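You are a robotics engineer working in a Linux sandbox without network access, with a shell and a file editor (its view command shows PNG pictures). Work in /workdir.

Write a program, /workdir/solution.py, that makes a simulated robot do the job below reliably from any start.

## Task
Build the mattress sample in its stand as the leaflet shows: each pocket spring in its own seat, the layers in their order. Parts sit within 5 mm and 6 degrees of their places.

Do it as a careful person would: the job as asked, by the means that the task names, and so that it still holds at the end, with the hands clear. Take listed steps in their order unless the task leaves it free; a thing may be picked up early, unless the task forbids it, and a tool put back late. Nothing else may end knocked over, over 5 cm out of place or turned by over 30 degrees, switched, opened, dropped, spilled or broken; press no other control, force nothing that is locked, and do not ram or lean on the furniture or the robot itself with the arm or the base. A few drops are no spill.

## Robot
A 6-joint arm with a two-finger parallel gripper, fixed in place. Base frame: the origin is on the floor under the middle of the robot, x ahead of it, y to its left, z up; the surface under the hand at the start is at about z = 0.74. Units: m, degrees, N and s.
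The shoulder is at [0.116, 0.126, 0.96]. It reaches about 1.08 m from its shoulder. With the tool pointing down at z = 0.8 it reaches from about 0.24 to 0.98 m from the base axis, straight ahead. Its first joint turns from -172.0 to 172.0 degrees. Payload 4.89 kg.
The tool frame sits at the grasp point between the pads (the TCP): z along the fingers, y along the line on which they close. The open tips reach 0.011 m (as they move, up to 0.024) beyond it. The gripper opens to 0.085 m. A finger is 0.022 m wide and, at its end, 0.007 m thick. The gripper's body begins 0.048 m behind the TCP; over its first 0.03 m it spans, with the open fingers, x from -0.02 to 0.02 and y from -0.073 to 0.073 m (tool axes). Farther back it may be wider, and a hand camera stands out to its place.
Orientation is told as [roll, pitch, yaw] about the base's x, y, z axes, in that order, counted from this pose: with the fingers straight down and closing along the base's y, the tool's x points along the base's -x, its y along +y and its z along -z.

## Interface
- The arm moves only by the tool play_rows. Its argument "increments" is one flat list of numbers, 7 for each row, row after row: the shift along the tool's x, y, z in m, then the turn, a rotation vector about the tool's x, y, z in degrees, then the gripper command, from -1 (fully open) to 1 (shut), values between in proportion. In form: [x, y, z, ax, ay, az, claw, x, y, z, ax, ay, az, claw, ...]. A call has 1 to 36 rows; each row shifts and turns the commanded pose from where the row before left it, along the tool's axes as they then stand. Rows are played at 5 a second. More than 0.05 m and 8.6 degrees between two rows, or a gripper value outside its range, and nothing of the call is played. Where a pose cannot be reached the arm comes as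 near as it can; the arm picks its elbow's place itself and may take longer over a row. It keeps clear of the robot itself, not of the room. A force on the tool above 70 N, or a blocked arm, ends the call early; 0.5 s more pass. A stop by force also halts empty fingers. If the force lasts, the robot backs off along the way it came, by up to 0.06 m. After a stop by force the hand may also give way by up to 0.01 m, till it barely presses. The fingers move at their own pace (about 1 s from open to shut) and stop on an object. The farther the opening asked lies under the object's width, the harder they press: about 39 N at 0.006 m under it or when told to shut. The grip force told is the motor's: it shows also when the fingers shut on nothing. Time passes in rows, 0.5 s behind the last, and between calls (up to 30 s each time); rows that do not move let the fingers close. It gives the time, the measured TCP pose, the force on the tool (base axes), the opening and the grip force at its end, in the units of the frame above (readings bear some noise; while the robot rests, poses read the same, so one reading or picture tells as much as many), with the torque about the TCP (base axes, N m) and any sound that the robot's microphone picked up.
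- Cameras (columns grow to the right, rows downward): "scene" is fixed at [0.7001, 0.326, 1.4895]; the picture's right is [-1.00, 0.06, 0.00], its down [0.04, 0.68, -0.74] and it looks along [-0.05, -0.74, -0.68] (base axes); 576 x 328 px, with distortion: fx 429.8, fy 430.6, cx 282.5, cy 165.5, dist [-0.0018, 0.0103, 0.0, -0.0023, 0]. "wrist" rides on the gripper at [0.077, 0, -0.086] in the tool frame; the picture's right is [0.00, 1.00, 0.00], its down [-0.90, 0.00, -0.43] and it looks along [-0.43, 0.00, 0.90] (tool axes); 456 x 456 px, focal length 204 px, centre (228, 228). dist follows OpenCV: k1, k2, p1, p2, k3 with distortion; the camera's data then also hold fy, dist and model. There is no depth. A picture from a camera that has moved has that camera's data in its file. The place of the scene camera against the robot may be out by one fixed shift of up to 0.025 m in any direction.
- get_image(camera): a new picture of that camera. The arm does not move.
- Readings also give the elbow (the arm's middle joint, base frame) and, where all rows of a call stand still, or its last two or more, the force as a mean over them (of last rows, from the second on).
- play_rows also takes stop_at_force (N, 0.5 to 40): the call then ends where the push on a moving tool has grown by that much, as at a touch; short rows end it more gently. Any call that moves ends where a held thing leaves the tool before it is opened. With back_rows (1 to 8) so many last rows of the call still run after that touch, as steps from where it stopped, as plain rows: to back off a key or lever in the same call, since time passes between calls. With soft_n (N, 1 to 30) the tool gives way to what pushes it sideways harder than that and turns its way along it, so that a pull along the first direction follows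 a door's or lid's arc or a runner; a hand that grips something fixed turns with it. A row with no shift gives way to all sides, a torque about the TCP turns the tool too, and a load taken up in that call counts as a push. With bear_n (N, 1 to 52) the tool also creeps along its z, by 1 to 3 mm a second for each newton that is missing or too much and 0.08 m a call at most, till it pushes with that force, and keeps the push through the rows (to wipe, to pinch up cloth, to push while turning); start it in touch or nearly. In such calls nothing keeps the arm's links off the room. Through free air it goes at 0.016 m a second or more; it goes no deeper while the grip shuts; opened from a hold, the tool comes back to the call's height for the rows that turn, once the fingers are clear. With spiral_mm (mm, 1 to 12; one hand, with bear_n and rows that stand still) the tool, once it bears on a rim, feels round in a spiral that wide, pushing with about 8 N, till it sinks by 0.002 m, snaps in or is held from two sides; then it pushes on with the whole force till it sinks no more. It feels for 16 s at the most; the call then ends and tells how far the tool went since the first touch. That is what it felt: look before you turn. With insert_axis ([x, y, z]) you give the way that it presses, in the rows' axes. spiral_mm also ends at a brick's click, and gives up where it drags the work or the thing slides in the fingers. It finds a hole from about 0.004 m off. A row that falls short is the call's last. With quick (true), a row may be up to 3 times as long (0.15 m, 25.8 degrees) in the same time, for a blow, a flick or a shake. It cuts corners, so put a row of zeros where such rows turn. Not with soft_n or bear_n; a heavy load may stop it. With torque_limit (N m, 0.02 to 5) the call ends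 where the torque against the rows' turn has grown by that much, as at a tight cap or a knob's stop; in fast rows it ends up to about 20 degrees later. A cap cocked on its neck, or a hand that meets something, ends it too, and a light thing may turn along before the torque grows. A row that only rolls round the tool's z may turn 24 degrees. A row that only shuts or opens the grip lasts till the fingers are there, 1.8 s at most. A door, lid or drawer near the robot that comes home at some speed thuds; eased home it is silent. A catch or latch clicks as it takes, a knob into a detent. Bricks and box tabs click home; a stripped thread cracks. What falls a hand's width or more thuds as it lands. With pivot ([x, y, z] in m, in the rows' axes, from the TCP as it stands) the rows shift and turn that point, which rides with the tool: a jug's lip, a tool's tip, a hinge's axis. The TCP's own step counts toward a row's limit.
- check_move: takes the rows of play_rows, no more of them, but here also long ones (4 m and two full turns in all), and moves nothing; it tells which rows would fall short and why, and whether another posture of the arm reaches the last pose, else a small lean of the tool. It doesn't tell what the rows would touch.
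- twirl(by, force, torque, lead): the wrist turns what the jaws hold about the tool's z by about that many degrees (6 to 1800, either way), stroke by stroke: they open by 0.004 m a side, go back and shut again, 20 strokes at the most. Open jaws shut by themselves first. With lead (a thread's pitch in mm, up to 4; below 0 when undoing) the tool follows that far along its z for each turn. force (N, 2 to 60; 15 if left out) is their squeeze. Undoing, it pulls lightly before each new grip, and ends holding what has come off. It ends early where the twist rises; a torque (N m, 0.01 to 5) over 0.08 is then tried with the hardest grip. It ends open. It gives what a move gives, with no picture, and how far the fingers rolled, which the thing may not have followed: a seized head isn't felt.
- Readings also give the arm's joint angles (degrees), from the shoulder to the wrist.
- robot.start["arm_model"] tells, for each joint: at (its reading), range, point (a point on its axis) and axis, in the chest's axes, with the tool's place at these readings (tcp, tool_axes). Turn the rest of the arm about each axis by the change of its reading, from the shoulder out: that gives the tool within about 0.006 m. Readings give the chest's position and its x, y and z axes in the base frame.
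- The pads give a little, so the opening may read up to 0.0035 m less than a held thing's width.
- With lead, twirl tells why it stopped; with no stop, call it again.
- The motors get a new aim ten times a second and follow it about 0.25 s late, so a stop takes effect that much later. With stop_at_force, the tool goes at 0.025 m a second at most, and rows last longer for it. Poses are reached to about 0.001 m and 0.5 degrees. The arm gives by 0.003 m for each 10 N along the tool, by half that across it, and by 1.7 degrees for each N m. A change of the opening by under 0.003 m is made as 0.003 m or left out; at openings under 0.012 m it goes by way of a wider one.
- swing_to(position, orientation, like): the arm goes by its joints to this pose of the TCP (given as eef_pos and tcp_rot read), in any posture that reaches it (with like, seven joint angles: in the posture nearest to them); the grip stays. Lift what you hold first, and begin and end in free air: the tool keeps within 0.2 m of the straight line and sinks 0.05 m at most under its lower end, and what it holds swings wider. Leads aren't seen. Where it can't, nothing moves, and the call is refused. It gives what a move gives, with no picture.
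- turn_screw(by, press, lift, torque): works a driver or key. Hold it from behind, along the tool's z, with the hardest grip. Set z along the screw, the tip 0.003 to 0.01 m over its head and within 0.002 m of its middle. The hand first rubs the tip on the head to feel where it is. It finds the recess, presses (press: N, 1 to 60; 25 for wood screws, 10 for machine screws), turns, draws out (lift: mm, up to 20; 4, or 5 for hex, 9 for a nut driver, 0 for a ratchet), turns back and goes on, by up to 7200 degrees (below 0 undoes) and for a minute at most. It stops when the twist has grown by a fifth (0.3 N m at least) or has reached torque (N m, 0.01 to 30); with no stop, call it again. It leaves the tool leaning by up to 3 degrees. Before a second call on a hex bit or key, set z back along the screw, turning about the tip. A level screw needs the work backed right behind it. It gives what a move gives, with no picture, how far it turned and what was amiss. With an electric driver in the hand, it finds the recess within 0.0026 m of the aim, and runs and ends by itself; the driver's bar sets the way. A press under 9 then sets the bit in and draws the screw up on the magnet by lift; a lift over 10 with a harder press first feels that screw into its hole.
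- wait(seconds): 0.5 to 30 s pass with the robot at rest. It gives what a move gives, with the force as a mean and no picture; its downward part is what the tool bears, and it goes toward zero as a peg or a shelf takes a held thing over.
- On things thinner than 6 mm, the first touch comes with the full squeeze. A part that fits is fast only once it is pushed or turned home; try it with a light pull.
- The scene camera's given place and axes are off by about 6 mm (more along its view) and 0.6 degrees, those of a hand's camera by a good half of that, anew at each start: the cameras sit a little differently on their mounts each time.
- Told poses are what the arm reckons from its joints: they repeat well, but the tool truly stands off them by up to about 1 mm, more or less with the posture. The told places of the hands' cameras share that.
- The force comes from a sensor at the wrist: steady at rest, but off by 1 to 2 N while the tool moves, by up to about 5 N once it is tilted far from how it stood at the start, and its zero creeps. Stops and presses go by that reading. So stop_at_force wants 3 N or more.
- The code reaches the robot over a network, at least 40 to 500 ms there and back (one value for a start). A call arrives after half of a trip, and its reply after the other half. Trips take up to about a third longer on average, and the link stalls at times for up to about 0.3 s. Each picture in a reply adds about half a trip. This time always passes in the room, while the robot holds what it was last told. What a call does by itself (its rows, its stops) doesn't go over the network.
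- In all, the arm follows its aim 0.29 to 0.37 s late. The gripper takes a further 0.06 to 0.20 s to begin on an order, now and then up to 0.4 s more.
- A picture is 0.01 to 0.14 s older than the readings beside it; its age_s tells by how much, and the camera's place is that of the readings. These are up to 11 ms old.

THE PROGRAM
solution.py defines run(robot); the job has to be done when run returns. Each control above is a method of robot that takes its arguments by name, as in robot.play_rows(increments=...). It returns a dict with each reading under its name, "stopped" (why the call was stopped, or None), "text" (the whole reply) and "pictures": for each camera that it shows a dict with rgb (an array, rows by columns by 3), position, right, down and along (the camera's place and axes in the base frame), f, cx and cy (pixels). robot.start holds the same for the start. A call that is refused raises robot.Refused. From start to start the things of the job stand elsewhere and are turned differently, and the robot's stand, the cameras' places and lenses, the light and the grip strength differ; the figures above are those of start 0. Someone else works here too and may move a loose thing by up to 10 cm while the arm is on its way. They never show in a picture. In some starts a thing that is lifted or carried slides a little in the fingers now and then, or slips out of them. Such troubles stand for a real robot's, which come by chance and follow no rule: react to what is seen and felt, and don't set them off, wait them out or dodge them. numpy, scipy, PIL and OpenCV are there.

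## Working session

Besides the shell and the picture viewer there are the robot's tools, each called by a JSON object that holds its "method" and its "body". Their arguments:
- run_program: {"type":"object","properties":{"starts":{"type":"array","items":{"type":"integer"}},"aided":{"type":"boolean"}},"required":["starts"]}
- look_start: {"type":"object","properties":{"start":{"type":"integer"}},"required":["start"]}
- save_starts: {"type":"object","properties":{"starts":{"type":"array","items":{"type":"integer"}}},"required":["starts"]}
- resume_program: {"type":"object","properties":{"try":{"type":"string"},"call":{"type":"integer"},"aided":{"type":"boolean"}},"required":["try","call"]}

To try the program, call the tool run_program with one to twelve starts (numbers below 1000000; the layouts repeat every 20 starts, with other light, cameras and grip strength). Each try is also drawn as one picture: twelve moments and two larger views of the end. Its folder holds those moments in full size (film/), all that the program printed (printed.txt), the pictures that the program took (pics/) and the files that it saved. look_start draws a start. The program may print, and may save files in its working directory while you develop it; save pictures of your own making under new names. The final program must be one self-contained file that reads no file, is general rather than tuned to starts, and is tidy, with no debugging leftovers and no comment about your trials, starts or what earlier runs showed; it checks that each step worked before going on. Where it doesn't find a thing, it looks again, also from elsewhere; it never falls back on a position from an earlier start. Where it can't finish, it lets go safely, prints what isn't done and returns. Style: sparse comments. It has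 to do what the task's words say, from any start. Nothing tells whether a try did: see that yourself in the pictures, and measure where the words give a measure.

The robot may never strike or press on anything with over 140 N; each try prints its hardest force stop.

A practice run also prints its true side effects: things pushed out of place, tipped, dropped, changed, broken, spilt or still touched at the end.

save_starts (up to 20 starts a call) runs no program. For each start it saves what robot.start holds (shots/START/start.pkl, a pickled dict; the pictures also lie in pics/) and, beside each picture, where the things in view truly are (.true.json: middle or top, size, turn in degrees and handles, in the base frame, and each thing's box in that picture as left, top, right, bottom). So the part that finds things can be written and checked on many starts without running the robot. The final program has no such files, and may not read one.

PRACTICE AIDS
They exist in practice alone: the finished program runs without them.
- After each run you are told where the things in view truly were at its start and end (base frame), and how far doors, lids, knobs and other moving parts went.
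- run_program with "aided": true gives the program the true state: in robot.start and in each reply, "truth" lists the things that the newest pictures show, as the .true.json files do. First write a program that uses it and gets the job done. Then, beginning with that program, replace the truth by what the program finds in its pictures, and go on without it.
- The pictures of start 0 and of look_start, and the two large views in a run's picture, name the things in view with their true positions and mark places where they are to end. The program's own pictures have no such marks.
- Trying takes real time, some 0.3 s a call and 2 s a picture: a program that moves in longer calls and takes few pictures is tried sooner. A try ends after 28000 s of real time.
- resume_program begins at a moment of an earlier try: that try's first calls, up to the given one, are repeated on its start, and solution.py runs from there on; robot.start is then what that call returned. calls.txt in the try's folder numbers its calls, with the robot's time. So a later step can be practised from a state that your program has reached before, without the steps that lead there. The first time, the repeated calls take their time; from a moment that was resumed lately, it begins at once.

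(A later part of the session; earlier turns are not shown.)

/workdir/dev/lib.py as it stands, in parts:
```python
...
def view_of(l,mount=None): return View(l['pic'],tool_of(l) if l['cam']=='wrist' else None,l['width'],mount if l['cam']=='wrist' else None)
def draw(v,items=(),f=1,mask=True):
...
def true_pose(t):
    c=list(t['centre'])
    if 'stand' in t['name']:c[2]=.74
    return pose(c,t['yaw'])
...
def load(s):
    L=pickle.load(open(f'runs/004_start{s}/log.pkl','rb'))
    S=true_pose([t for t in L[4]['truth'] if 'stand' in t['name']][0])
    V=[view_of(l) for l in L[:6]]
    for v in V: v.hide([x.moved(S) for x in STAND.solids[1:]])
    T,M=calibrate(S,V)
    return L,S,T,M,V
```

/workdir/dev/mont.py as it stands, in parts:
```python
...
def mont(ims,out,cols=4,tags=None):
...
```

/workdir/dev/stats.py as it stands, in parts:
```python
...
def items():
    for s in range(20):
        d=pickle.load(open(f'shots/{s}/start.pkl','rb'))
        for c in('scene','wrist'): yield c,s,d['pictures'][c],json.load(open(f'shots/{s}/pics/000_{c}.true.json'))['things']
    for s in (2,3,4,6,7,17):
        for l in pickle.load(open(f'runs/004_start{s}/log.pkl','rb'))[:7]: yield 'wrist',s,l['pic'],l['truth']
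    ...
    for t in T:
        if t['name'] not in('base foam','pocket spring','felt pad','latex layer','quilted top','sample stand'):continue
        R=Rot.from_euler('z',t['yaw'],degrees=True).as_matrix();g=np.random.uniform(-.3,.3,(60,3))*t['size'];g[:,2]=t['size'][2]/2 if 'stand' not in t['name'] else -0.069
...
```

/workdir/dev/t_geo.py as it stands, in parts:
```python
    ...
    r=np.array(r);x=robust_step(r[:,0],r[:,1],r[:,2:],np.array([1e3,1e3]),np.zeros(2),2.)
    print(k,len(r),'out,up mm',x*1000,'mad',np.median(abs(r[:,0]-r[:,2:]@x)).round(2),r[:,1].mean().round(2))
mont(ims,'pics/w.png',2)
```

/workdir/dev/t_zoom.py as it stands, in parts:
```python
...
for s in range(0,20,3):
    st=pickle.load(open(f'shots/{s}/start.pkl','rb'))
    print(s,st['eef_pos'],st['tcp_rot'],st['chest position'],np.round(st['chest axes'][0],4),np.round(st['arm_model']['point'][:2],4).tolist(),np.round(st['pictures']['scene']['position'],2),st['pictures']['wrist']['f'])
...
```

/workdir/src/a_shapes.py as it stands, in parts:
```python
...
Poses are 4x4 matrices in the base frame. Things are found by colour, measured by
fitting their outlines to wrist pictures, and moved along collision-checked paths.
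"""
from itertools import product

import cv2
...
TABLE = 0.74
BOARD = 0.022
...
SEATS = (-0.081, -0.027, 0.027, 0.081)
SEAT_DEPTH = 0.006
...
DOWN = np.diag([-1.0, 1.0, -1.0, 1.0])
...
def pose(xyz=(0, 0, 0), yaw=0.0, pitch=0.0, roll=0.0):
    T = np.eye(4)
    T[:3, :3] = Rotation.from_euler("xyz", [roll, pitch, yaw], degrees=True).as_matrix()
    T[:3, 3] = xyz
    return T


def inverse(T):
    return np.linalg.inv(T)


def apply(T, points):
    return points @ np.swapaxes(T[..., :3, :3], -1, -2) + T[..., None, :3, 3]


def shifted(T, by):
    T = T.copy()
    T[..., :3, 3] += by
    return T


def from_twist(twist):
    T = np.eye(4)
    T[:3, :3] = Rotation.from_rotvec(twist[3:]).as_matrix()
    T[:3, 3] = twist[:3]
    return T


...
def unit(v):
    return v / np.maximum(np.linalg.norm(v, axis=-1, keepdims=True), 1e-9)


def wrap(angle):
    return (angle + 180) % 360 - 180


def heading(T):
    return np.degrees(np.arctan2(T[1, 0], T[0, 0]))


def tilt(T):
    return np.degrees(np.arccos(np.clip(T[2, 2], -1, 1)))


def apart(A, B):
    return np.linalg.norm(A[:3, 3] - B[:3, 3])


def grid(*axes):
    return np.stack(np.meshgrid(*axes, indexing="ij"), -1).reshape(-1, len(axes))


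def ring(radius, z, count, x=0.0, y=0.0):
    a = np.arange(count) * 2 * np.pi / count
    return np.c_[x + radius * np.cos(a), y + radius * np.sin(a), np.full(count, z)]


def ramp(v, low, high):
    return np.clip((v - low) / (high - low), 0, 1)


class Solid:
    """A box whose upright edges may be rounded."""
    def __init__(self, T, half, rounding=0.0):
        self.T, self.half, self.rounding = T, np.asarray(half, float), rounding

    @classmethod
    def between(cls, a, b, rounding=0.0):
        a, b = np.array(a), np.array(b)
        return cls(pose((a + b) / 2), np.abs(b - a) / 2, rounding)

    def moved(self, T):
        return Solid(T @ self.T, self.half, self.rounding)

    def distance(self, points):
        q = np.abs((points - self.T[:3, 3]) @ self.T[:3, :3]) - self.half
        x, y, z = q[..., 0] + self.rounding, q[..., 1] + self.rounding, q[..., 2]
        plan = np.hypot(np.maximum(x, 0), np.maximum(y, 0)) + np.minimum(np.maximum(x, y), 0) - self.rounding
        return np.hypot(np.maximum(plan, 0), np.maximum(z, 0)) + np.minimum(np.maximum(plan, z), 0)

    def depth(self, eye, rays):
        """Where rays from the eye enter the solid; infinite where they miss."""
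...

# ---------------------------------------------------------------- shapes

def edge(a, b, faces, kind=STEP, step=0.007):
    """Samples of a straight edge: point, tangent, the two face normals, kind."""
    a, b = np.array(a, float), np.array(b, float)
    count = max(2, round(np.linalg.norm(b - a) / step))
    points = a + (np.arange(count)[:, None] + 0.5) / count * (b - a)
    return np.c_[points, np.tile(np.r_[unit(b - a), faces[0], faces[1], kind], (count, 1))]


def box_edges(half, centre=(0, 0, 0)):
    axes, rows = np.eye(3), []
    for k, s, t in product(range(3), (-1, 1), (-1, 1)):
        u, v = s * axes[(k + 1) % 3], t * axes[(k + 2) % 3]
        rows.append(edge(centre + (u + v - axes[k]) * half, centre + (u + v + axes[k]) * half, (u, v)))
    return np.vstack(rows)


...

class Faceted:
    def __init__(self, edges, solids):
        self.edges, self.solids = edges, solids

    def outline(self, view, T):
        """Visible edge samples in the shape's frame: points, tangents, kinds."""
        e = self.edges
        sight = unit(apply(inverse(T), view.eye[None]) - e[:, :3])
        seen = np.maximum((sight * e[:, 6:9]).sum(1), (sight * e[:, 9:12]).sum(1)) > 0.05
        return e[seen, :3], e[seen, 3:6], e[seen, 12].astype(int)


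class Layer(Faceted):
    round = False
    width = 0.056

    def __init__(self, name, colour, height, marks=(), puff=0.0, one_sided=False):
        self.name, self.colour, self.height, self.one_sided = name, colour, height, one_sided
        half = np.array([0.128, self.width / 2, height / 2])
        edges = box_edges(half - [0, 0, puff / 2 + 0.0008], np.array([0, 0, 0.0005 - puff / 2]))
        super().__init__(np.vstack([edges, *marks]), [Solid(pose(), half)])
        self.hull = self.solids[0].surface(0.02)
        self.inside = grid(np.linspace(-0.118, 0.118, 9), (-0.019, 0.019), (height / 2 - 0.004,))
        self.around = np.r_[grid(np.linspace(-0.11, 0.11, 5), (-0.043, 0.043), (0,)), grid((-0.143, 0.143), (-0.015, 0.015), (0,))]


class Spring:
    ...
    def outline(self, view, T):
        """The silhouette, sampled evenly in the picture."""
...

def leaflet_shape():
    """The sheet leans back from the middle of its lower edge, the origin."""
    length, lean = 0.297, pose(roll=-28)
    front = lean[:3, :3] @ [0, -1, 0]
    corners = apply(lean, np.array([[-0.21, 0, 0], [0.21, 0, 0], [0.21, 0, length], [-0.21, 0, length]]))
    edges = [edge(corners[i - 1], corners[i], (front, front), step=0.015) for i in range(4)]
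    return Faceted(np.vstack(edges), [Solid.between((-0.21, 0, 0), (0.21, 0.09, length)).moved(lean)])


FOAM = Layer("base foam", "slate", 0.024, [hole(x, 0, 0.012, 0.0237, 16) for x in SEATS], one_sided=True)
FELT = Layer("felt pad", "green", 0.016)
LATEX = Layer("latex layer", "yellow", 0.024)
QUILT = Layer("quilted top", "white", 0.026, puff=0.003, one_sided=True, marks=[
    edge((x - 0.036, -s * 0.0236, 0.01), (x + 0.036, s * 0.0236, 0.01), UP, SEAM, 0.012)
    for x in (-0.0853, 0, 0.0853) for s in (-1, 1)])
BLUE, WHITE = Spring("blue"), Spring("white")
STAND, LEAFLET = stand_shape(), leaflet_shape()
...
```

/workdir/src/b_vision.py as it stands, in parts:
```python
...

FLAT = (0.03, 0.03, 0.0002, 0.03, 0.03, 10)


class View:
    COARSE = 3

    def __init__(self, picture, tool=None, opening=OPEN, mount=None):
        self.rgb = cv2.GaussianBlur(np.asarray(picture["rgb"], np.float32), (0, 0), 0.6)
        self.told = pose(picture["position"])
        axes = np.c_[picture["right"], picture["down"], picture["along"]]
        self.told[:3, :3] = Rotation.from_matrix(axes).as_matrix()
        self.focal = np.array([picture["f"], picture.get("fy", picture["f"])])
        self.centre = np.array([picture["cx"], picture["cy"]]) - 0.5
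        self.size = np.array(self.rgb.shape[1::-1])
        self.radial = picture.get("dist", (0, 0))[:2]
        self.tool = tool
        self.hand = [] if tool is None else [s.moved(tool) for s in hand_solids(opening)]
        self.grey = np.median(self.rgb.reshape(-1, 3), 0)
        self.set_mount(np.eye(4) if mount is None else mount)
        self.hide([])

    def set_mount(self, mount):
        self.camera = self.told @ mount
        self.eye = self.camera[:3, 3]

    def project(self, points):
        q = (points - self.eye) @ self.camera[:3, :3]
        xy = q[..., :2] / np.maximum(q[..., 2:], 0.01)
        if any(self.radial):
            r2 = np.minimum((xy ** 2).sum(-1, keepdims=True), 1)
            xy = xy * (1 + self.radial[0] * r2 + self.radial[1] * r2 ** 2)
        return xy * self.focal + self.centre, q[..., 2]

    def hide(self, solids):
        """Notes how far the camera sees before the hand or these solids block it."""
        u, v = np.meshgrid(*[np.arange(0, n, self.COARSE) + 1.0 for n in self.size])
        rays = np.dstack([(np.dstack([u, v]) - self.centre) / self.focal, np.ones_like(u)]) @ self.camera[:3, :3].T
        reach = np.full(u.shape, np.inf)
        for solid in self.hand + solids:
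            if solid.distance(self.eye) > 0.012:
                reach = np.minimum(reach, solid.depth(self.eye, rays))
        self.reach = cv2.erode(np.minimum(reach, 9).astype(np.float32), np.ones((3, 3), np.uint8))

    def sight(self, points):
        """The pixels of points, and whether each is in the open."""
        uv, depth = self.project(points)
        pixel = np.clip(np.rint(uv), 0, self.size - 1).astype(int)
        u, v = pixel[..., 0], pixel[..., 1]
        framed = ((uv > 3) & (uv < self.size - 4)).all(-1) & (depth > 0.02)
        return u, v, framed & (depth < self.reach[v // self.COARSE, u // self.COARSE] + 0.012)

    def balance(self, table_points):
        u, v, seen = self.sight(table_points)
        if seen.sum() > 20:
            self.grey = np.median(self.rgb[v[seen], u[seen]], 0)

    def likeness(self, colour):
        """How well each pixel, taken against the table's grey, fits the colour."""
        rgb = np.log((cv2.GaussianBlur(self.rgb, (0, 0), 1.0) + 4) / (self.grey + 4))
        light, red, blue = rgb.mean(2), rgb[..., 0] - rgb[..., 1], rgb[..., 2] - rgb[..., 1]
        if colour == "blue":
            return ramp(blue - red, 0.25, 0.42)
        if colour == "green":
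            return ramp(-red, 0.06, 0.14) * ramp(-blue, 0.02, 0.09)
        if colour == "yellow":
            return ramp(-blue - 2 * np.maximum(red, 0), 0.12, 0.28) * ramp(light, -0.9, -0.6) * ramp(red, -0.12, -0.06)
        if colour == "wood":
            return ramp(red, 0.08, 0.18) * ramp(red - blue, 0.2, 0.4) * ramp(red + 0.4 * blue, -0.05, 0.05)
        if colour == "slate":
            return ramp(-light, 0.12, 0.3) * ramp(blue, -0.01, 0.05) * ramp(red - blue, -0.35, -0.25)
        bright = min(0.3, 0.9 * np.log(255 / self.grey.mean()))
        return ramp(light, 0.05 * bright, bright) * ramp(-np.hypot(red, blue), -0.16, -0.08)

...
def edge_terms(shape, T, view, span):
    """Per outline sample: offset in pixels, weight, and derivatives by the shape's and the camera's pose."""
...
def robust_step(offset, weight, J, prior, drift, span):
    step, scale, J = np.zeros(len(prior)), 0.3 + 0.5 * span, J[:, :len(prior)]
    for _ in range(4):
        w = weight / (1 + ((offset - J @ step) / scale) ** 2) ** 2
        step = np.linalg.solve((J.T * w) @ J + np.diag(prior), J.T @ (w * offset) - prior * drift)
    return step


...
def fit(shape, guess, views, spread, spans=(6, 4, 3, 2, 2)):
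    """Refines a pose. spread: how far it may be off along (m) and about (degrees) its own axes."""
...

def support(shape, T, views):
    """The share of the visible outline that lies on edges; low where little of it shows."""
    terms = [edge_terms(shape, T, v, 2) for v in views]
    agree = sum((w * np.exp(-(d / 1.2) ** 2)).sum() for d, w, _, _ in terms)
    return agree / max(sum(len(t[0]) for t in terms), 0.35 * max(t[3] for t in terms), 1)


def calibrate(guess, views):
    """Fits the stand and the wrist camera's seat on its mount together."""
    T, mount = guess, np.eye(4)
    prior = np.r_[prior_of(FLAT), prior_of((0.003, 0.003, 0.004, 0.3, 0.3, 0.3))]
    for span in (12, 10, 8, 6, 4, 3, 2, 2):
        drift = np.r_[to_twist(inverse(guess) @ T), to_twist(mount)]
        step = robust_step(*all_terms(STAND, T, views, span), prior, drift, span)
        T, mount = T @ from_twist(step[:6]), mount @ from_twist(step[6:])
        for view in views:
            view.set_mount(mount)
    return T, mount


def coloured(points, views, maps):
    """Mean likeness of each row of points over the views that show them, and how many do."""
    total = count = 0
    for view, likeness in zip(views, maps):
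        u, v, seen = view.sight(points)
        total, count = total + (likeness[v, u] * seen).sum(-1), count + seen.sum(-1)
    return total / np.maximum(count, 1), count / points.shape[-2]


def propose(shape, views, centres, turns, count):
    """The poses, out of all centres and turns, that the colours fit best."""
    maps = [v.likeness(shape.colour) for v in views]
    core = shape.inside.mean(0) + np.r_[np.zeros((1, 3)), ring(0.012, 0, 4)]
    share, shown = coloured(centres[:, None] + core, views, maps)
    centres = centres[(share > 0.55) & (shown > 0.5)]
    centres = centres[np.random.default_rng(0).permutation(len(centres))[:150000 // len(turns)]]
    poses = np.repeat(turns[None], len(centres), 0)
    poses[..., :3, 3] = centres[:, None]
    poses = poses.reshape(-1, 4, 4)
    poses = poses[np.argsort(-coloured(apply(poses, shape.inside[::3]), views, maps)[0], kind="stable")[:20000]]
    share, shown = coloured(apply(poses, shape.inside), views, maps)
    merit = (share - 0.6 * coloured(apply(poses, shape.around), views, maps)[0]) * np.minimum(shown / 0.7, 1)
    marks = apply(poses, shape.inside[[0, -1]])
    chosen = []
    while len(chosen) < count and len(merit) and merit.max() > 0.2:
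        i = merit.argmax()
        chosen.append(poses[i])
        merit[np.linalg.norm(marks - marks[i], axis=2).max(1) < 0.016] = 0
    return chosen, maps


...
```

View /workdir/pics/w.png

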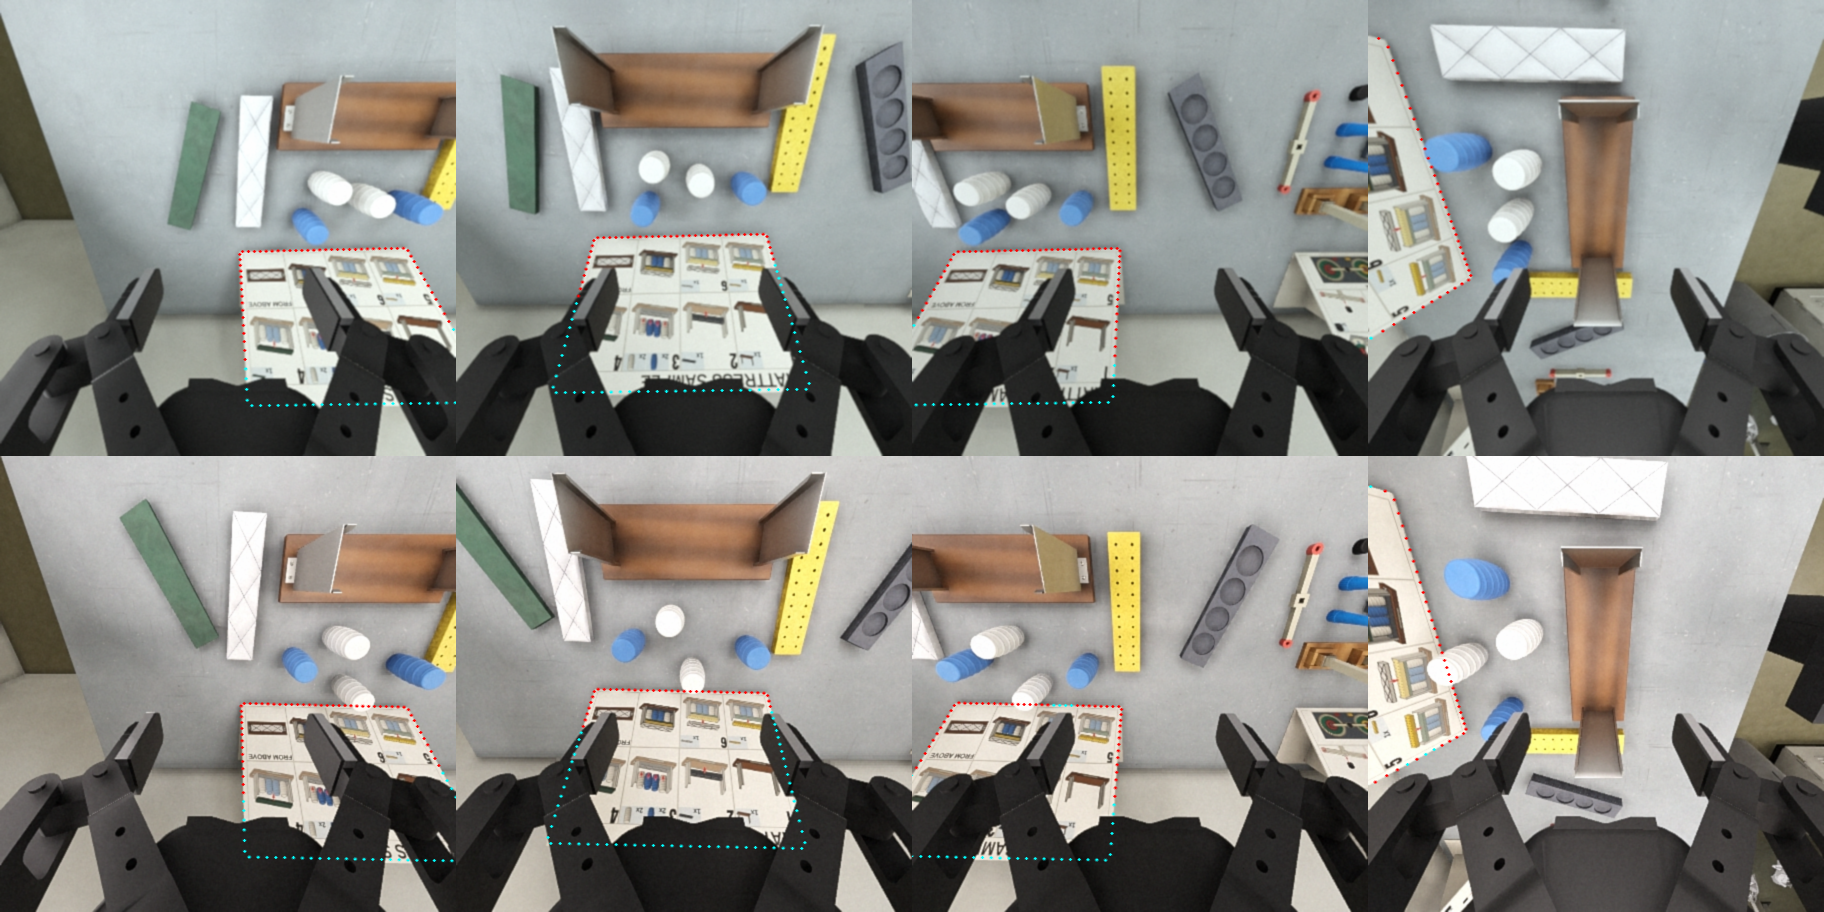

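View /workdir/pics/z.png

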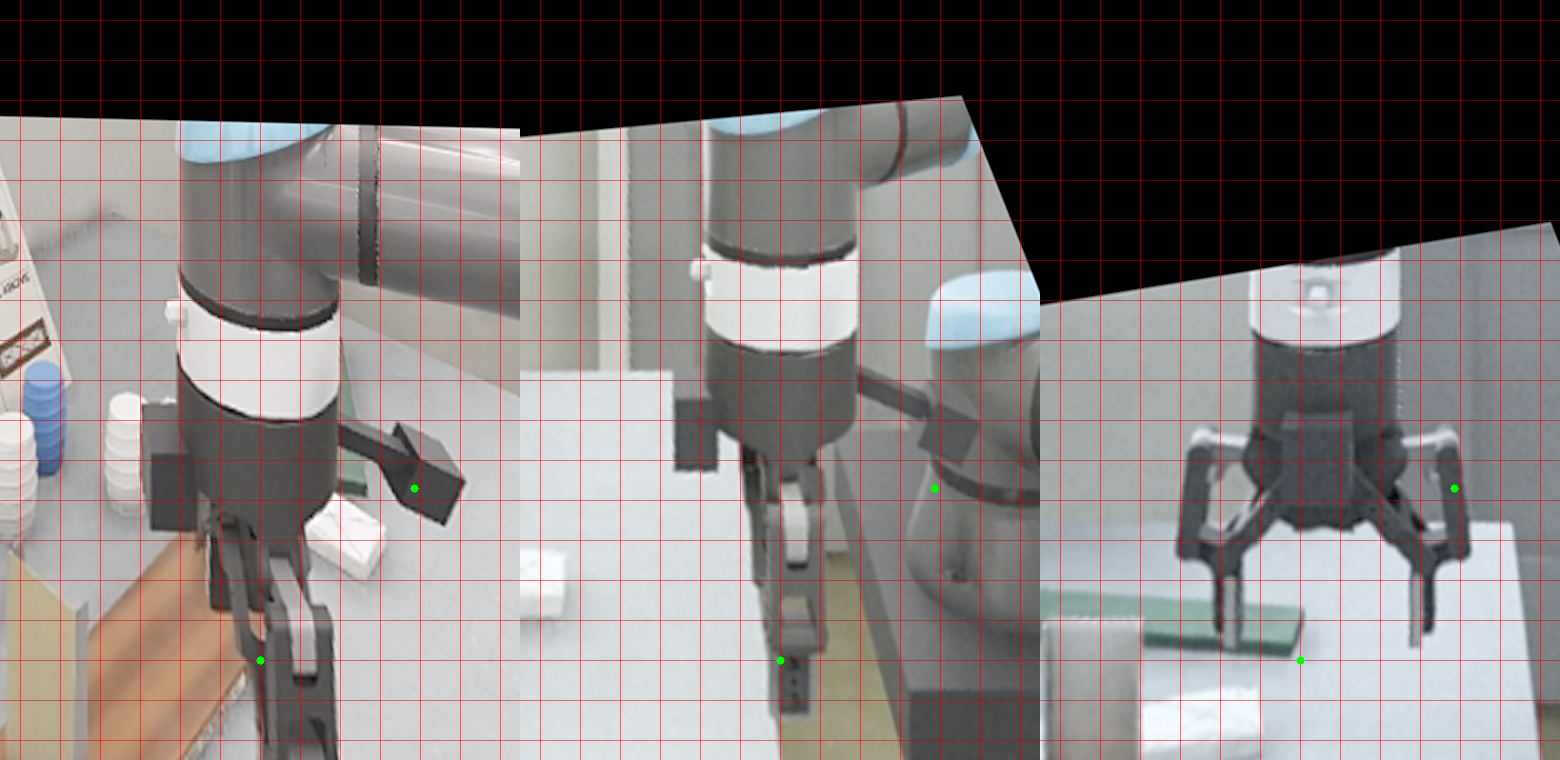

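```bash
cd /workdir && python3 - <<'E'
p='src/a_shapes.py';s=open(p).read()
a=s.index("def leaflet_shape");b=s.index("FOAM = Layer")
s=s[:a]+'''def leaflet_shape():
    """The sheet leans back from the middle of its lower edge, the origin."""
    lean = pose((0, 0, 0.005), roll=-30)
    front = lean[:3, :3] @ [0, -1, 0]
    corners = apply(lean, np.array([[-0.21, 0, 0], [0.21, 0, 0], [0.21, 0, 0.297], [-0.21, 0, 0.297]]))
    edges = [edge(corners[i - 1], corners[i], (front, front), step=0.015) for i in range(4)]
    shape = Faceted(np.vstack(edges), [Solid.between((-0.21, 0, 0), (0.21, 0.09, 0.297)).moved(lean)])
    shape.colour = "print"
    shape.inside = apply(lean, grid(np.linspace(-0.185, 0.185, 7), (0,), (0.03, 0.08, 0.15)))
    shape.around = np.r_[grid(np.linspace(-0.2, 0.2, 7), (-0.04,), (0,)), apply(lean, grid((-0.25, 0.25), (0,), (0.02, 0.05, 0.08)))]
    return shape


'''+s[b:]
s=s.replace('''        self.T, self.half, self.rounding = T, np.asarray(half, float), rounding
''','''        self.T, self.half, self.rounding = T, np.asarray(half, float), rounding
        self.extent = np.abs(T[:3, :3]) @ self.half
''')
s=s.replace('''def from_twist(twist):
    T = np.eye(4)
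    T[:3, :3] = Rotation.from_rotvec(twist[3:]).as_matrix()
    T[:3, 3] = twist[:3]
    return T
''','''def from_twist(twist):
    T = np.zeros(twist.shape[:-1] + (4, 4)) + np.eye(4)
    T[..., :3, :3] = Rotation.from_rotvec(twist[..., 3:]).as_matrix()
    T[..., :3, 3] = twist[..., :3]
    return T
''')
s=s.replace('''        rows.append(edge(centre + (u + v - axes[k]) * half, centre + (u + v + axes[k]) * half, (u, v)))
''','''        ends = centre + (u + v - axes[k]) * half, centre + (u + v + axes[k]) * half
        rows.append(edge(*ends, (u, v), step=(0.009, 0.004, 0.008)[k]))
''')
s=s.replace('''class Faceted:
    def __init__''','''class Faceted:
    round = False
    one_sided = False

    def __init__''').replace('''class Layer(Faceted):
    round = False
''','''class Layer(Faceted):
''')
s=s.replace("from itertools import product\n","from functools import lru_cache\nfrom itertools import product\n")
open(p,'w').write(s)

p='src/b_vision.py';s=open(p).read()
s=s.replace('''FLAT = (0.03, 0.03, 0.0002, 0.03, 0.03, 10)
''','''FLAT = (0.03, 0.03, 0.0002, 0.03, 0.03, 10)
FREE = (0.01, 0.01, 0.01, 8, 8, 8)
GOOD, POOR = 0.75, 0.5
RANDOM = np.random.default_rng(0)
''')
a=s.index("    def set_mount");b=s.index("    def project")
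s=s[:a]+'''    def set_mount(self, mount):
        self.camera = self.told @ mount
        self.eye = self.camera[:3, 3]
        u, v = np.meshgrid(*[np.arange(0, n, self.COARSE) + 1.0 for n in self.size])
        self.rays = np.dstack([(np.dstack([u, v]) - self.centre) / self.focal, np.ones_like(u)]) @ self.camera[:3, :3].T
        self.depths = {}

'''+s[b:]
a=s.index("    def hide");b=s.index("    def sight")
s=s[:a]+'''    def hide(self, solids):
        """Notes how far the camera sees before the hand or these solids block it."""
        reach = np.full(self.rays.shape[:2], 9, np.float32)
        for solid in self.hand + solids:
            if solid.distance(self.eye) > 0.012:
                if solid not in self.depths:
                    self.depths[solid] = solid.depth(self.eye, self.rays).astype(np.float32)
                reach = np.minimum(reach, self.depths[solid])
        self.reach = cv2.erode(reach, np.ones((3, 3), np.uint8))

'''+s[b:]
s=s.replace('''        bright = min(0.3''','''        if colour == "print":
            detail = np.abs(rgb - cv2.GaussianBlur(rgb, (0, 0), 3)).mean(2)
            return ramp(cv2.GaussianBlur(np.minimum(detail, 0.03), (0, 0), 5), 0.008, 0.016)
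        bright = min(0.3''')
a=s.index("def support");b=s.index("def calibrate")
s=s[:a]+'''def support(shape, T, views):
    """The share of the visible outline that lies on edges; low where little of it shows."""
    terms = [edge_terms(shape, T, v, 2) for v in views]
    agree = sum((w * np.exp(-(d / 1.4) ** 2)).sum() for d, w, _, _ in terms)
    return agree / max(sum(len(t[0]) for t in terms), 0.25 * max(t[3] for t in terms), 1)


def exposure(shape, T, views):
    """The share of the outline that the best view would show."""
    return max(view.sight(apply(T, shape.outline(view, T)[0]))[2].mean() for view in views)


'''+s[b:]
a=s.index("def propose")
s=s[:a]+'''def colour_merit(shape, poses, views, maps):
    share, shown = coloured(apply(poses, shape.inside), views, maps)
    return (share - 0.6 * coloured(apply(poses, shape.around), views, maps)[0]) * np.minimum(shown / 0.6, 1)


def propose(shape, views, maps, centres, turns, spread, count):
    """Distinct poses near the given centres and turns that the colours fit best."""
    core = shape.inside.mean(0) * [0, 0, 1] + np.r_[np.zeros((1, 3)), ring(0.012, 0, 4)]
    share, shown = coloured(centres[:, None] + core, views, maps)
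    centres = centres[(share > 0.5) & (shown > 0.5)]
    if not len(centres):
        return []
    picks = RANDOM.permutation(len(centres) * len(turns))[:60000]
    poses = shifted(turns[picks % len(turns)], centres[picks // len(turns)])
    poses = poses[np.argsort(-coloured(apply(poses, shape.inside[::3]), views, maps)[0])[:12000]]
    merit = colour_merit(shape, poses, views, maps)
    marks = apply(poses, shape.inside[[0, -1]].mean(0) + np.outer((-1, 1), np.ptp(shape.inside, axis=0) / 2))
    jitter = np.minimum(np.r_[spread[:3], np.radians(spread[3:])], [0.008] * 3 + [0.12] * 3)
    chosen = []
    while len(chosen) < count and merit.max() > 0.1:
        best = merit.argmax()
        merit[np.linalg.norm(marks - marks[best], axis=2).max(1) < 0.025] = 0
        T = poses[best]
        for scale in (1, 1, 0.6, 0.6, 0.3, 0.3):
            tries = T @ from_twist(RANDOM.normal(size=(150, 6)) * jitter * scale * (np.arange(150) > 0)[:, None])
            T = tries[colour_merit(shape, tries, views, maps).argmax()]
        chosen.append(T)
    return chosen


def rate(shape, T, views, maps):
    return support(shape, T, views) * ramp(coloured(apply(T, shape.inside), views, maps)[0], 0.1, 0.5)


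def search(shape, views, centres, turns, spread, count=8):
    """The rating and the pose of the best match for a shape."""
    maps = [v.likeness(shape.colour) for v in views]
    guesses = propose(shape, views, maps, centres, turns, spread, count)
    if shape.one_sided and spread is FREE:
        guesses += [T @ pose(roll=180) for T in guesses]
    fitted = [fit(shape, T, views, spread, (8, 6, 4, 3, 2, 2)) for T in guesses]
    return max(((rate(shape, T, views, maps), T) for T in fitted), key=lambda c: c[0], default=(0, None))


def spins(step, full=180, start=0.0, pitch=0.0):
    return np.array([pose(yaw=start + yaw, pitch=pitch) for yaw in np.arange(0, full, step)])


def patch(T, x, y, heights, step):
    """Points over the table within ranges x and y of a frame."""
    points = apply(T, grid(np.arange(*x, step), np.arange(*y, step), np.zeros(1)))
    return np.vstack([np.c_[points[:, :2], np.full(len(points), TABLE + h)] for h in heights])
'''
open(p,'w').write(s)
E
cat > dev/t_search.py <<'E'
from dev.lib import *
# stand from the start pictures
for s in range(20):
    st=pickle.load(open(f'shots/{s}/start.pkl','rb'))
    tr=[t for c in('scene','wrist') for t in json.load(open(f'shots/{s}/pics/000_{c}.true.json'))['things'] if 'sample stand' in t['name']]
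    tool=pose(st['eef_pos'],*st['tcp_rot'][::-1])@DOWN
    out=[]
    for c in ('scene','wrist'):
        v=View(st['pictures'][c],tool if c=='wrist' else None)
        v.balance(patch(tool,(-.3,.3),(-.3,.3),(0,),.03))
        t0=time.time()
        r,T=search(STAND,[v],patch(pose(),(-.6,1.1),(-1.1,1.1),(0,),.012),spins(4),FLAT)
        out.append('%s %.2f %s %.0fs'%(c,r,None if T is None else (T[:2,3].round(3).tolist(),round(heading(T))),time.time()-t0))
    print(s,tr and (tr[0]['centre'][:2],tr[0]['yaw']),*out,sep=' | ')
E
python3 -m dev.t_search
```

```text
0 | ([0.58, -0.367], -135.0) | scene 0.66 ([0.597, -0.347], 45) 0s | wrist 0.90 ([0.58, -0.369], 45) 0s
1 | [] | scene 0.12 ([0.577, 0.055], 86) 0s | wrist 0.83 ([0.58, 0.169], 90) 0s
2 | ([0.509, -0.438], -135.0) | scene 0.81 ([0.509, -0.458], 45) 0s | wrist 0.70 ([0.51, -0.438], 46) 0s
3 | ([0.474, -0.403], -135.0) | scene 0.75 ([0.48, -0.42], 45) 0s | wrist 0.68 ([0.47, -0.408], 45) 0s
4 | ([0.57, 0.1], -90.0) | scene 0.65 ([0.59, 0.073], 90) 0s | wrist 0.71 ([0.574, 0.102], 90) 0s
5 | [] | scene 0.86 ([0.049, -0.566], 180) 0s | wrist 0.26 ([0.14, -0.58], 8) 0s
6 | ([0.58, -0.367], -135.0) | scene 0.77 ([0.591, -0.369], 45) 0s | wrist 0.87 ([0.582, -0.368], 45) 0s
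7 | ([0.474, -0.474], -135.0) | scene 0.84 ([0.459, -0.473], 45) 0s | wrist 0.79 ([0.479, -0.47], 45) 0s
8 | ([0.545, -0.403], -135.0) | scene 0.78 ([0.551, -0.408], 45) 0s | wrist 0.76 ([0.548, -0.401], 45) 0s
9 | ([0.1, -0.57], 180.0) | scene 0.71 ([0.087, -0.569], 1) 0s | wrist 0.65 ([0.106, -0.568], 0) 0s
10 | ([0.544, -0.332], -135.0) | scene 0.77 ([0.547, -0.334], 45) 0s | wrist 0.78 ([0.542, -0.333], 45) 0s
11 | ([0.57, 0.05], -90.0) | scene 0.75 ([0.551, 0.047], 90) 0s | wrist 0.61 ([0.568, 0.044], 90) 0s
12 | ([0.474, -0.403], -135.0) | scene 0.76 ([0.48, -0.436], 45) 0s | wrist 0.85 ([0.472, -0.407], 45) 0s
13 | ([0.57, 0.05], -90.0) | scene 0.82 ([0.563, 0.059], 90) 0s | wrist 0.83 ([0.566, 0.046], 90) 0s
14 | ([0.1, -0.57], 180.0) | scene 0.72 ([0.112, -0.559], 0) 0s | wrist 0.84 ([0.1, -0.572], 0) 0s
15 | ([0.15, -0.57], 180.0) | scene 0.73 ([0.124, -0.563], 0) 0s | wrist 0.74 ([0.149, -0.576], 0) 0s
16 | ([0.57, 0.15], -90.0) | scene 0.56 ([0.577, 0.131], 90) 0s | wrist 0.60 ([0.56, 0.202], 85) 0s
17 | ([0.57, 0.0], -90.0) | scene 0.69 ([0.564, -0.011], 90) 0s | wrist 0.72 ([0.566, 0.007], 90) 0s
18 | [] | scene 0.77 ([0.51, -0.374], 45) 0s | wrist 0.00 ([0.856, 0.054], 112) 0s
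19 | [] | scene 0.83 ([0.516, -0.448], 45) 0s | wrist 0.54 ([0.54, -0.393], 35) 0s
```

```bash
cd /workdir && cat > src/c_world.py <<'E'


# ---------------------------------------------------------------- what is where

class Thing:
    def __init__(self, shape):
        self.shape, self.last_seen = shape, None
        self.put(None)

    def put(self, T):
        self.pose = T
        self.solids = [] if T is None else [s.moved(T) for s in self.shape.solids]
        self.last_seen = self.last_seen if T is None else T


def levelled(shape, T):
    """The same pose with z up where the shape allows, and a spring's y level."""
    if T[2, 2] < 0 and not shape.one_sided:
        T = T @ pose(roll=180)
    return T @ pose(yaw=np.degrees(np.arctan2(-T[2, 1], -T[2, 0]))) if shape.round else T


def lies_flat(shape, T):
    return tilt(T) < 4 and abs(T[2, 3] - TABLE - shape.height / 2) < 0.004


def flattened(shape, T):
    return pose((*T[:2, 3], TABLE + shape.height / 2), heading(T))


def misfit(shape, T, place):
    """How far a part is from a place, in m and degrees."""
    D = inverse(place) @ levelled(shape, T)
    return apart(T, place), max(tilt(D), 0 if shape.round else abs(wrap(2 * heading(D)) / 2))


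class World:
    STEPS = ((FOAM,), (WHITE, BLUE, BLUE, WHITE), (FELT,), (LATEX,), (QUILT,))

    def __init__(self):
        self.stand, self.leaflet = Thing(STAND), Thing(LEAFLET)
        self.parts = [Thing(shape) for step in self.STEPS for shape in step]

    def solids(self, without=None):
        return [s for thing in (self.stand, self.leaflet, *self.parts) if thing is not without for s in thing.solids]

    def places(self):
        """For each step of the leaflet, the shapes and their poses in the stand."""
        steps, level = [], BOARD
        for shapes in self.STEPS:
            height, xs = shapes[0].height, SEATS if shapes[0].round else (0,)
            level -= SEAT_DEPTH * shapes[0].round
            steps.append([(shape, self.stand.pose @ pose((x, 0, level + height / 2))) for shape, x in zip(shapes, xs)])
            level += height
        return steps

    def holder(self, shape, place):
        for part in self.parts:
            if part.shape is shape and part.pose is not None:
                off, turn = misfit(shape, part.pose, place)
                if off < 0.0042 and turn < 4.5:
                    return part
        return None

    def in_stand(self, part):
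        if part.pose is None:
            return False
        points = apply(inverse(self.stand.pose) @ part.pose, part.shape.hull)
        return bool((np.abs(points[:, :2]) < (0.135, 0.036)).all(1).any())

    def prepare(self, views, thing):
        for view in views:
            view.hide(self.solids(without=thing))

    def balance(self, view):
        view.hide(self.solids())
        view.balance(patch(self.stand.pose, (-0.55, 0.55), (-0.25, 0.3), (0,), 0.012))

    def move_stand(self, T):
        T = T if T[:2, 1] @ T[:2, 3] > 0 else T @ pose(yaw=180)
        if self.stand.pose is not None:
            change = T @ inverse(self.stand.pose)
            for part in filter(self.in_stand, self.parts):
                part.put(change @ part.pose)
        self.stand.put(T)

    def track_stand(self, views):
        """Follows the stand; tells whether it was seen, or None where too little shows."""
        self.prepare(views, self.stand)
        if exposure(STAND, self.stand.pose, views) < 0.2:
            return None
        T = fit(STAND, self.stand.pose, views, (0.002, 0.002, 0.0002, 0.03, 0.03, 1))
        rating = support(STAND, T, views)
        if rating < GOOD - 0.1:
            near = patch(T, (-0.15, 0.15), (-0.15, 0.15), (0,), 0.008)
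            rating, T = max((rating, T), search(STAND, views, near, spins(4), FLAT), key=lambda c: c[0])
        if rating > POOR:
            self.move_stand(T)
        return rating > POOR

    def find_leaflet(self, views):
        self.prepare(views, self.leaflet)
        behind = patch(self.stand.pose, (-0.35, 0.35), (0.12, 0.45), (0,), 0.015)
        rating, T = search(LEAFLET, views, behind, spins(5, 61, heading(self.stand.pose) - 30), FLAT, 16)
        if rating > POOR:
            self.leaflet.put(T)

    def track(self, part, views):
        """Checks a part at its known pose; tells whether it is there, or None where too little shows."""
        self.prepare(views, part)
        shape, guess = part.shape, part.pose
        if exposure(shape, guess, views) < 0.45:
            return None
        if lies_flat(shape, guess):
            T = fit(shape, flattened(shape, guess), views, FLAT)
        else:
            T = fit(shape, guess, views, (0.003, 0.003, 0.003, 2, 2, 2))
        rating = support(shape, T, views)
        if rating < GOOD or not self.plausible(part, T):
            return self.find(part, views, patch(flattened(shape, guess), (-0.16, 0.16), (-0.16, 0.16), (0,), 0.007), T)
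        part.put(levelled(shape, T))
        return True

    def plausible(self, part, T):
        """Parts neither sink into the table nor into each other."""
        points = apply(T, part.shape.hull)
        return points[:, 2].min() > TABLE - 0.005 and clearance(points, self.solids(without=part)) > -0.009

    def find(self, part, views, area, guess=None):
        """Looks for a part over an area: standing as usual first, then in any attitude."""
        self.prepare(views, part)
        shape = part.shape
        attitudes = [(area + [0, 0, shape.height / 2], spins(180 if shape.round else 4), FLAT)]
        if len(views) > 1:
            if shape.round:
                attitudes.append((area + [0, 0, shape.width / 2], spins(8, pitch=90), (0.0005, 0.02, 0.02, 10, 2, 0.1)))
            space = np.vstack([area[RANDOM.random(len(area)) < 0.5] + [0, 0, h] for h in np.arange(0.012, 0.22, 0.009)])
            turns = from_twist(np.c_[np.zeros((3000, 3)), Rotation.random(3000, random_state=0).as_rotvec()])
            attitudes.append((space, turns, FREE))
        best = (0, None) if guess is None else (rate(shape, guess, views), guess)
        for centres, turns, spread in attitudes:
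            found = search(shape, views, centres, turns, spread, lambda T: self.plausible(part, T))
            best = max(best, found, key=lambda c: c[0])
            if best[0] > GOOD:
                break
        part.put(levelled(shape, best[1]) if best[0] > POOR else None)
        return part.pose is not None
E
python3 - <<'E'
p='/workdir/src/b_vision.py';s=open(p).read()
a=s.index("def rate");b=s.index("def spins")
s=s[:a]+'''def rate(shape, T, views):
    return support(shape, T, views) * ramp(coloured(apply(T, shape.inside), views, shape.colour)[0], 0.1, 0.5)


def search(shape, views, centres, turns, spread, plausible=lambda T: True):
    """The rating and the pose of the best match for a shape."""
    guesses = propose(shape, views, centres, turns, spread)
    if shape.one_sided and spread is FREE:
        guesses += [T @ pose(roll=180) for T in guesses]
    fitted = filter(plausible, (fit(shape, T, views, spread, (8, 6, 4, 3, 2, 2)) for T in guesses))
    return max(((rate(shape, T, views), T) for T in fitted), key=lambda c: c[0], default=(0, None))


'''+s[b:]
s=s.replace("def coloured(points, views, maps):","def coloured(points, views, colour):")
s=s.replace("""    for view, likeness in zip(views, maps):
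        u, v, seen = view.sight(points)
        total, count = total + (likeness[v, u] * seen).sum(-1), count + seen.sum(-1)""","""    for view in views:
        if colour not in view.maps:
            view.maps[colour] = view.likeness(colour)
        u, v, seen = view.sight(points)
        total, count = total + (view.maps[colour][v, u] * seen).sum(-1), count + seen.sum(-1)""")
s=s.replace("def colour_merit(shape, poses, views, maps)","def colour_merit(shape, poses, views)").replace("def propose(shape, views, maps, centres, turns, spread, count)","def propose(shape, views, centres, turns, spread, count=10)")
s=s.replace("colour_merit(shape, poses, views, maps)","colour_merit(shape, poses, views)").replace("colour_merit(shape, tries, views, maps)","colour_merit(shape, tries, views)").replace("views, maps)","views, shape.colour)")
s=s.replace("        self.grey = np.median(self.rgb.reshape(-1, 3), 0)\n","        self.grey, self.maps = np.median(self.rgb.reshape(-1, 3), 0), {}\n")
s=s.replace("            self.grey = np.median(self.rgb[v[seen], u[seen]], 0)","            self.grey, self.maps = np.median(self.rgb[v[seen], u[seen]], 0), {}")
open(p,'w').write(s)
p='/workdir/src/c_world.py';s=open(p).read()
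s=s.replace(", FLAT, 16)",", FLAT)")
open(p,'w').write(s)
p='/workdir/src/a_shapes.py';s=open(p).read()
s=s.replace('''# ---------------------------------------------------------------- shapes
''','''def clearance(points, solids):
    """The least distance from the points to the solids, up to 0.04 m."""
    points = points.reshape(-1, 3)
    low, high, least = points.min(0) - 0.04, points.max(0) + 0.04, 0.04
    for solid in solids:
        centre = solid.T[:3, 3]
        if (centre + solid.extent > low).all() and (centre - solid.extent < high).all():
            near = points[(np.abs(points - centre) < solid.extent + least).all(1)] if least > 0 else points[:0]
            least = solid.distance(near).min(initial=least)
    return least


# ---------------------------------------------------------------- shapes
''').replace("near = points[(np.abs(points - centre) < solid.extent + least).all(1)] if least > 0 else points[:0]","near = points[(np.abs(points - centre) < solid.extent + max(least, 0)).all(1)]")
open(p,'w').write(s)
E
cat > dev/t_world.py <<'E'
from dev.lib import *
ims=[]
for s in (2,3,4,6,7,17):
    L,S,T,M,V=load(s)
    W=World();W.move_stand(T)
    for v in V:W.balance(v)
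    t0=time.time();W.find_leaflet(V)
    t=[t for l in L[:6] for t in l['truth'] if t['name']=='leaflet'];t=min(t,key=lambda t:np.linalg.norm(np.array(t['centre'])-S[:3,3]))
    out=['leaf %s %.1fs'%(None if W.leaflet.pose is None else (apply(W.leaflet.pose,np.array([[0,.0965,0]]))[0,:2]-t['centre'][:2]).round(3),time.time()-t0)]
    area=patch(W.stand.pose,(-.65,.65),(-.35,.45),(0,),.007)
    for k in (0,5,6,7,2,3,1,4):
        p=W.parts[k];t0=time.time();W.find(p,V,area)
        e=None if p.pose is None else min(np.linalg.norm(p.pose[:3,3]-t['centre']) for t in L[4]['truth'][:8])*1000
        out.append('%s %s %.1fs'%(p.shape.colour,e and '%.1f r%.2f'%(e,rate(p.shape,p.pose,V)),time.time()-t0))
    print(s,*out,sep=' | ')
E
python3 -m dev.t_world
```

```text
2 | leaf [-0. -0.] 0.7s | slate 1.1 r0.93 0.8s | green 1.4 r0.97 0.7s | yellow 1.4 r0.94 0.8s | white 0.9 r0.80 0.9s | blue 0.8 r0.97 0.6s | blue 0.6 r0.97 0.5s | white 0.5 r0.97 0.5s | white 0.5 r0.98 0.5s
3 | leaf [-0. -0.] 0.6s | slate 1.0 r0.93 0.8s | green 1.4 r0.95 0.8s | yellow 0.9 r0.93 0.8s | white 1.6 r0.86 1.0s | blue 1.4 r0.97 0.5s | blue 1.3 r0.96 0.4s | white 1.5 r0.95 0.5s | white 1.3 r0.94 0.5s
4 | leaf [ 0. -0.] 0.6s | slate 1.4 r0.92 0.7s | green 1.7 r0.94 0.8s | yellow 1.4 r0.92 0.8s | white 2.9 r0.88 3.5s | blue 0.6 r0.94 0.5s | blue 0.7 r0.97 0.4s | white 1.0 r0.95 0.4s | white 0.7 r0.96 0.5s
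6 | leaf [-0. -0.] 0.8s | slate 1.3 r0.93 0.9s | green 0.9 r0.98 0.7s | yellow 1.4 r0.94 0.8s | white 0.9 r0.87 0.8s | blue 0.8 r0.95 0.5s | blue 0.7 r0.96 0.5s | white 1.2 r0.95 0.5s | white 1.2 r0.99 0.5s
7 | leaf [0. 0.] 0.6s | slate 1.4 r0.90 0.8s | green 1.4 r0.92 0.8s | yellow 1.2 r0.97 0.8s | white 3.0 r0.87 3.9s | blue 1.5 r0.97 0.5s | blue 1.5 r0.96 0.4s | white 1.3 r0.92 0.4s | white 1.4 r0.95 0.4s
17 | leaf [-0.  0.] 0.8s | slate 0.9 r0.94 1.0s | green 2.1 r0.94 0.8s | yellow 0.9 r0.93 0.8s | white 1.6 r0.85 1.0s | blue 1.2 r0.97 0.5s | blue 1.5 r0.95 0.5s | white 1.4 r0.96 0.5s | white 1.2 r0.97 0.5s
```

```bash
cd /workdir && cat > dev/t_quilt.py <<'E'
from dev.lib import *
acc={};ims=[]
for s in (2,3,4,6,7,17):
    L,S,T,M,V=load(s)
    P=[true_pose(t) for t in L[4]['truth'][:8]]
    near=[l for l in L if l['tag']=='near quilted top'][:1]
    V=V+[view_of(l,M) for l in near]
    for v in V: v.hide([x.moved(T) for x in STAND.solids[1:]]+[x.moved(T) for sh,T in zip(SH,P) if sh.round for x in sh.solids])
    for a,g in ((QUILT,P[7]),(FOAM,P[0]),(FELT,P[5]),(LATEX,P[6])):
      VV=V if a is QUILT else V[:6]
      b=fit(a,g,VV,FLAT)
      if a is QUILT:
        print(s,[round(support(a,b,[v]),2) for v in V])
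        if s in(4,7): ims+=[draw(v,[(a,b)],2,False) for v in (V[0],V[-1])]
      for v in VV:
        loc,tan,k=a.outline(v,b);seen=v.sight(apply(b,loc))[2]
        if seen.sum()<4: continue
        o,w,J,_=edge_terms(a,b,v,3);loc=loc[seen];tan=tan[seen];k=k[seen]
        for i in range(len(o)):
            ax=np.abs(tan[i]).argmax()
            if ax==2:continue
            key=(a.name,int(k[i]),int(ax) if k[i]==0 else 0,round(float(loc[i,2]),4))
            j=1-ax
            out=J[i,j]*np.sign(loc[i,j]) if k[i]!=1 else J[i,:2]@unit(np.r_[loc[i,0]-min(SEATS,key=lambda x:abs(x-loc[i,0])),loc[i,1]])
            acc.setdefault(key,[]).append((o[i],w[i],out,J[i,2]))
for k,r in sorted(acc.items()):
    r=np.array(r);x=robust_step(r[:,0],r[:,1],r[:,2:],np.array([1e3,1e5]),np.zeros(2),.7)
    print(k,len(r),'out,up mm',x*1000,'mad',np.median(abs(r[:,0]-r[:,2:]@x)).round(2),r[:,1].mean().round(2))
mont(ims,'pics/w.png',2)
E
python3 -m dev.t_quilt
```

```text
2 [np.float64(0.81), np.float64(0.8), np.float64(0.36), np.float64(0.89), np.float64(0.79), np.float64(0.7), np.float64(0.91)]
3 [np.float64(0.91), np.float64(0.86), np.float64(0.74), np.float64(0.89), np.float64(0.85), np.float64(0.74), np.float64(0.97)]
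4 [np.float64(0.72), np.float64(0.75), np.float64(0.62), np.float64(0.79), np.float64(0.74), np.float64(0.59), np.float64(0.87)]
6 [np.float64(0.94), np.float64(0.92), np.float64(0.38), np.float64(0.91), np.float64(0.87), np.float64(0.79), np.float64(0.97)]
7 [np.float64(0.69), np.float64(0.75), np.float64(0.63), np.float64(0.83), np.float64(0.65), np.float64(0.69), np.float64(0.95)]
17 [np.float64(0.93), np.float64(0.89), np.float64(0.69), np.float64(0.85), np.float64(0.85), np.float64(0.69), np.float64(0.95)]
('base foam', 0, 0, -0.0107) 515 out,up mm [0.28 0.1 ] mad 0.13 1.0
('base foam', 0, 0, 0.0117) 963 out,up mm [-0.05 -0.04] mad 0.19 1.0
('base foam', 0, 1, -0.0107) 78 out,up mm [0.15 0.95] mad 0.11 1.0
('base foam', 0, 1, 0.0117) 461 out,up mm [ 0.08 -0.45] mad 0.2 0.96
('base foam', 1, 0, 0.012) 1070 out,up mm [-0.   -0.12] mad 0.16 0.96
('felt pad', 0, 0, -0.0067) 516 out,up mm [0.33 0.61] mad 0.1 1.0
('felt pad', 0, 0, 0.0077) 1046 out,up mm [-0.31 -0.21] mad 0.15 1.0
('felt pad', 0, 1, -0.0067) 71 out,up mm [-0.2   0.39] mad 0.11 1.0
('felt pad', 0, 1, 0.0077) 453 out,up mm [ 0.03 -0.35] mad 0.14 1.0
('latex layer', 0, 0, -0.0107) 441 out,up mm [-0.38 -0.2 ] mad 0.16 1.0
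('latex layer', 0, 0, 0.0117) 1186 out,up mm [-0.05 -0.41] mad 0.11 1.0
('latex layer', 0, 1, 0.0117) 597 out,up mm [-0.16 -0.34] mad 0.13 1.0
('quilted top', 0, 0, -0.0117) 553 out,up mm [-0.   2.4] mad 0.13 1.0
('quilted top', 0, 0, 0.0097) 1653 out,up mm [ 0.33 -1.36] mad 0.16 1.0
('quilted top', 0, 1, -0.0117) 14 out,up mm [ 0.01 -0.  ] mad 0.12 1.0
('quilted top', 0, 1, 0.0097) 860 out,up mm [-0.08 -0.59] mad 0.16 1.0
('quilted top', 2, 0, 0.01) 1273 out,up mm [ 0.01 -0.07] mad 0.1 0.69
```

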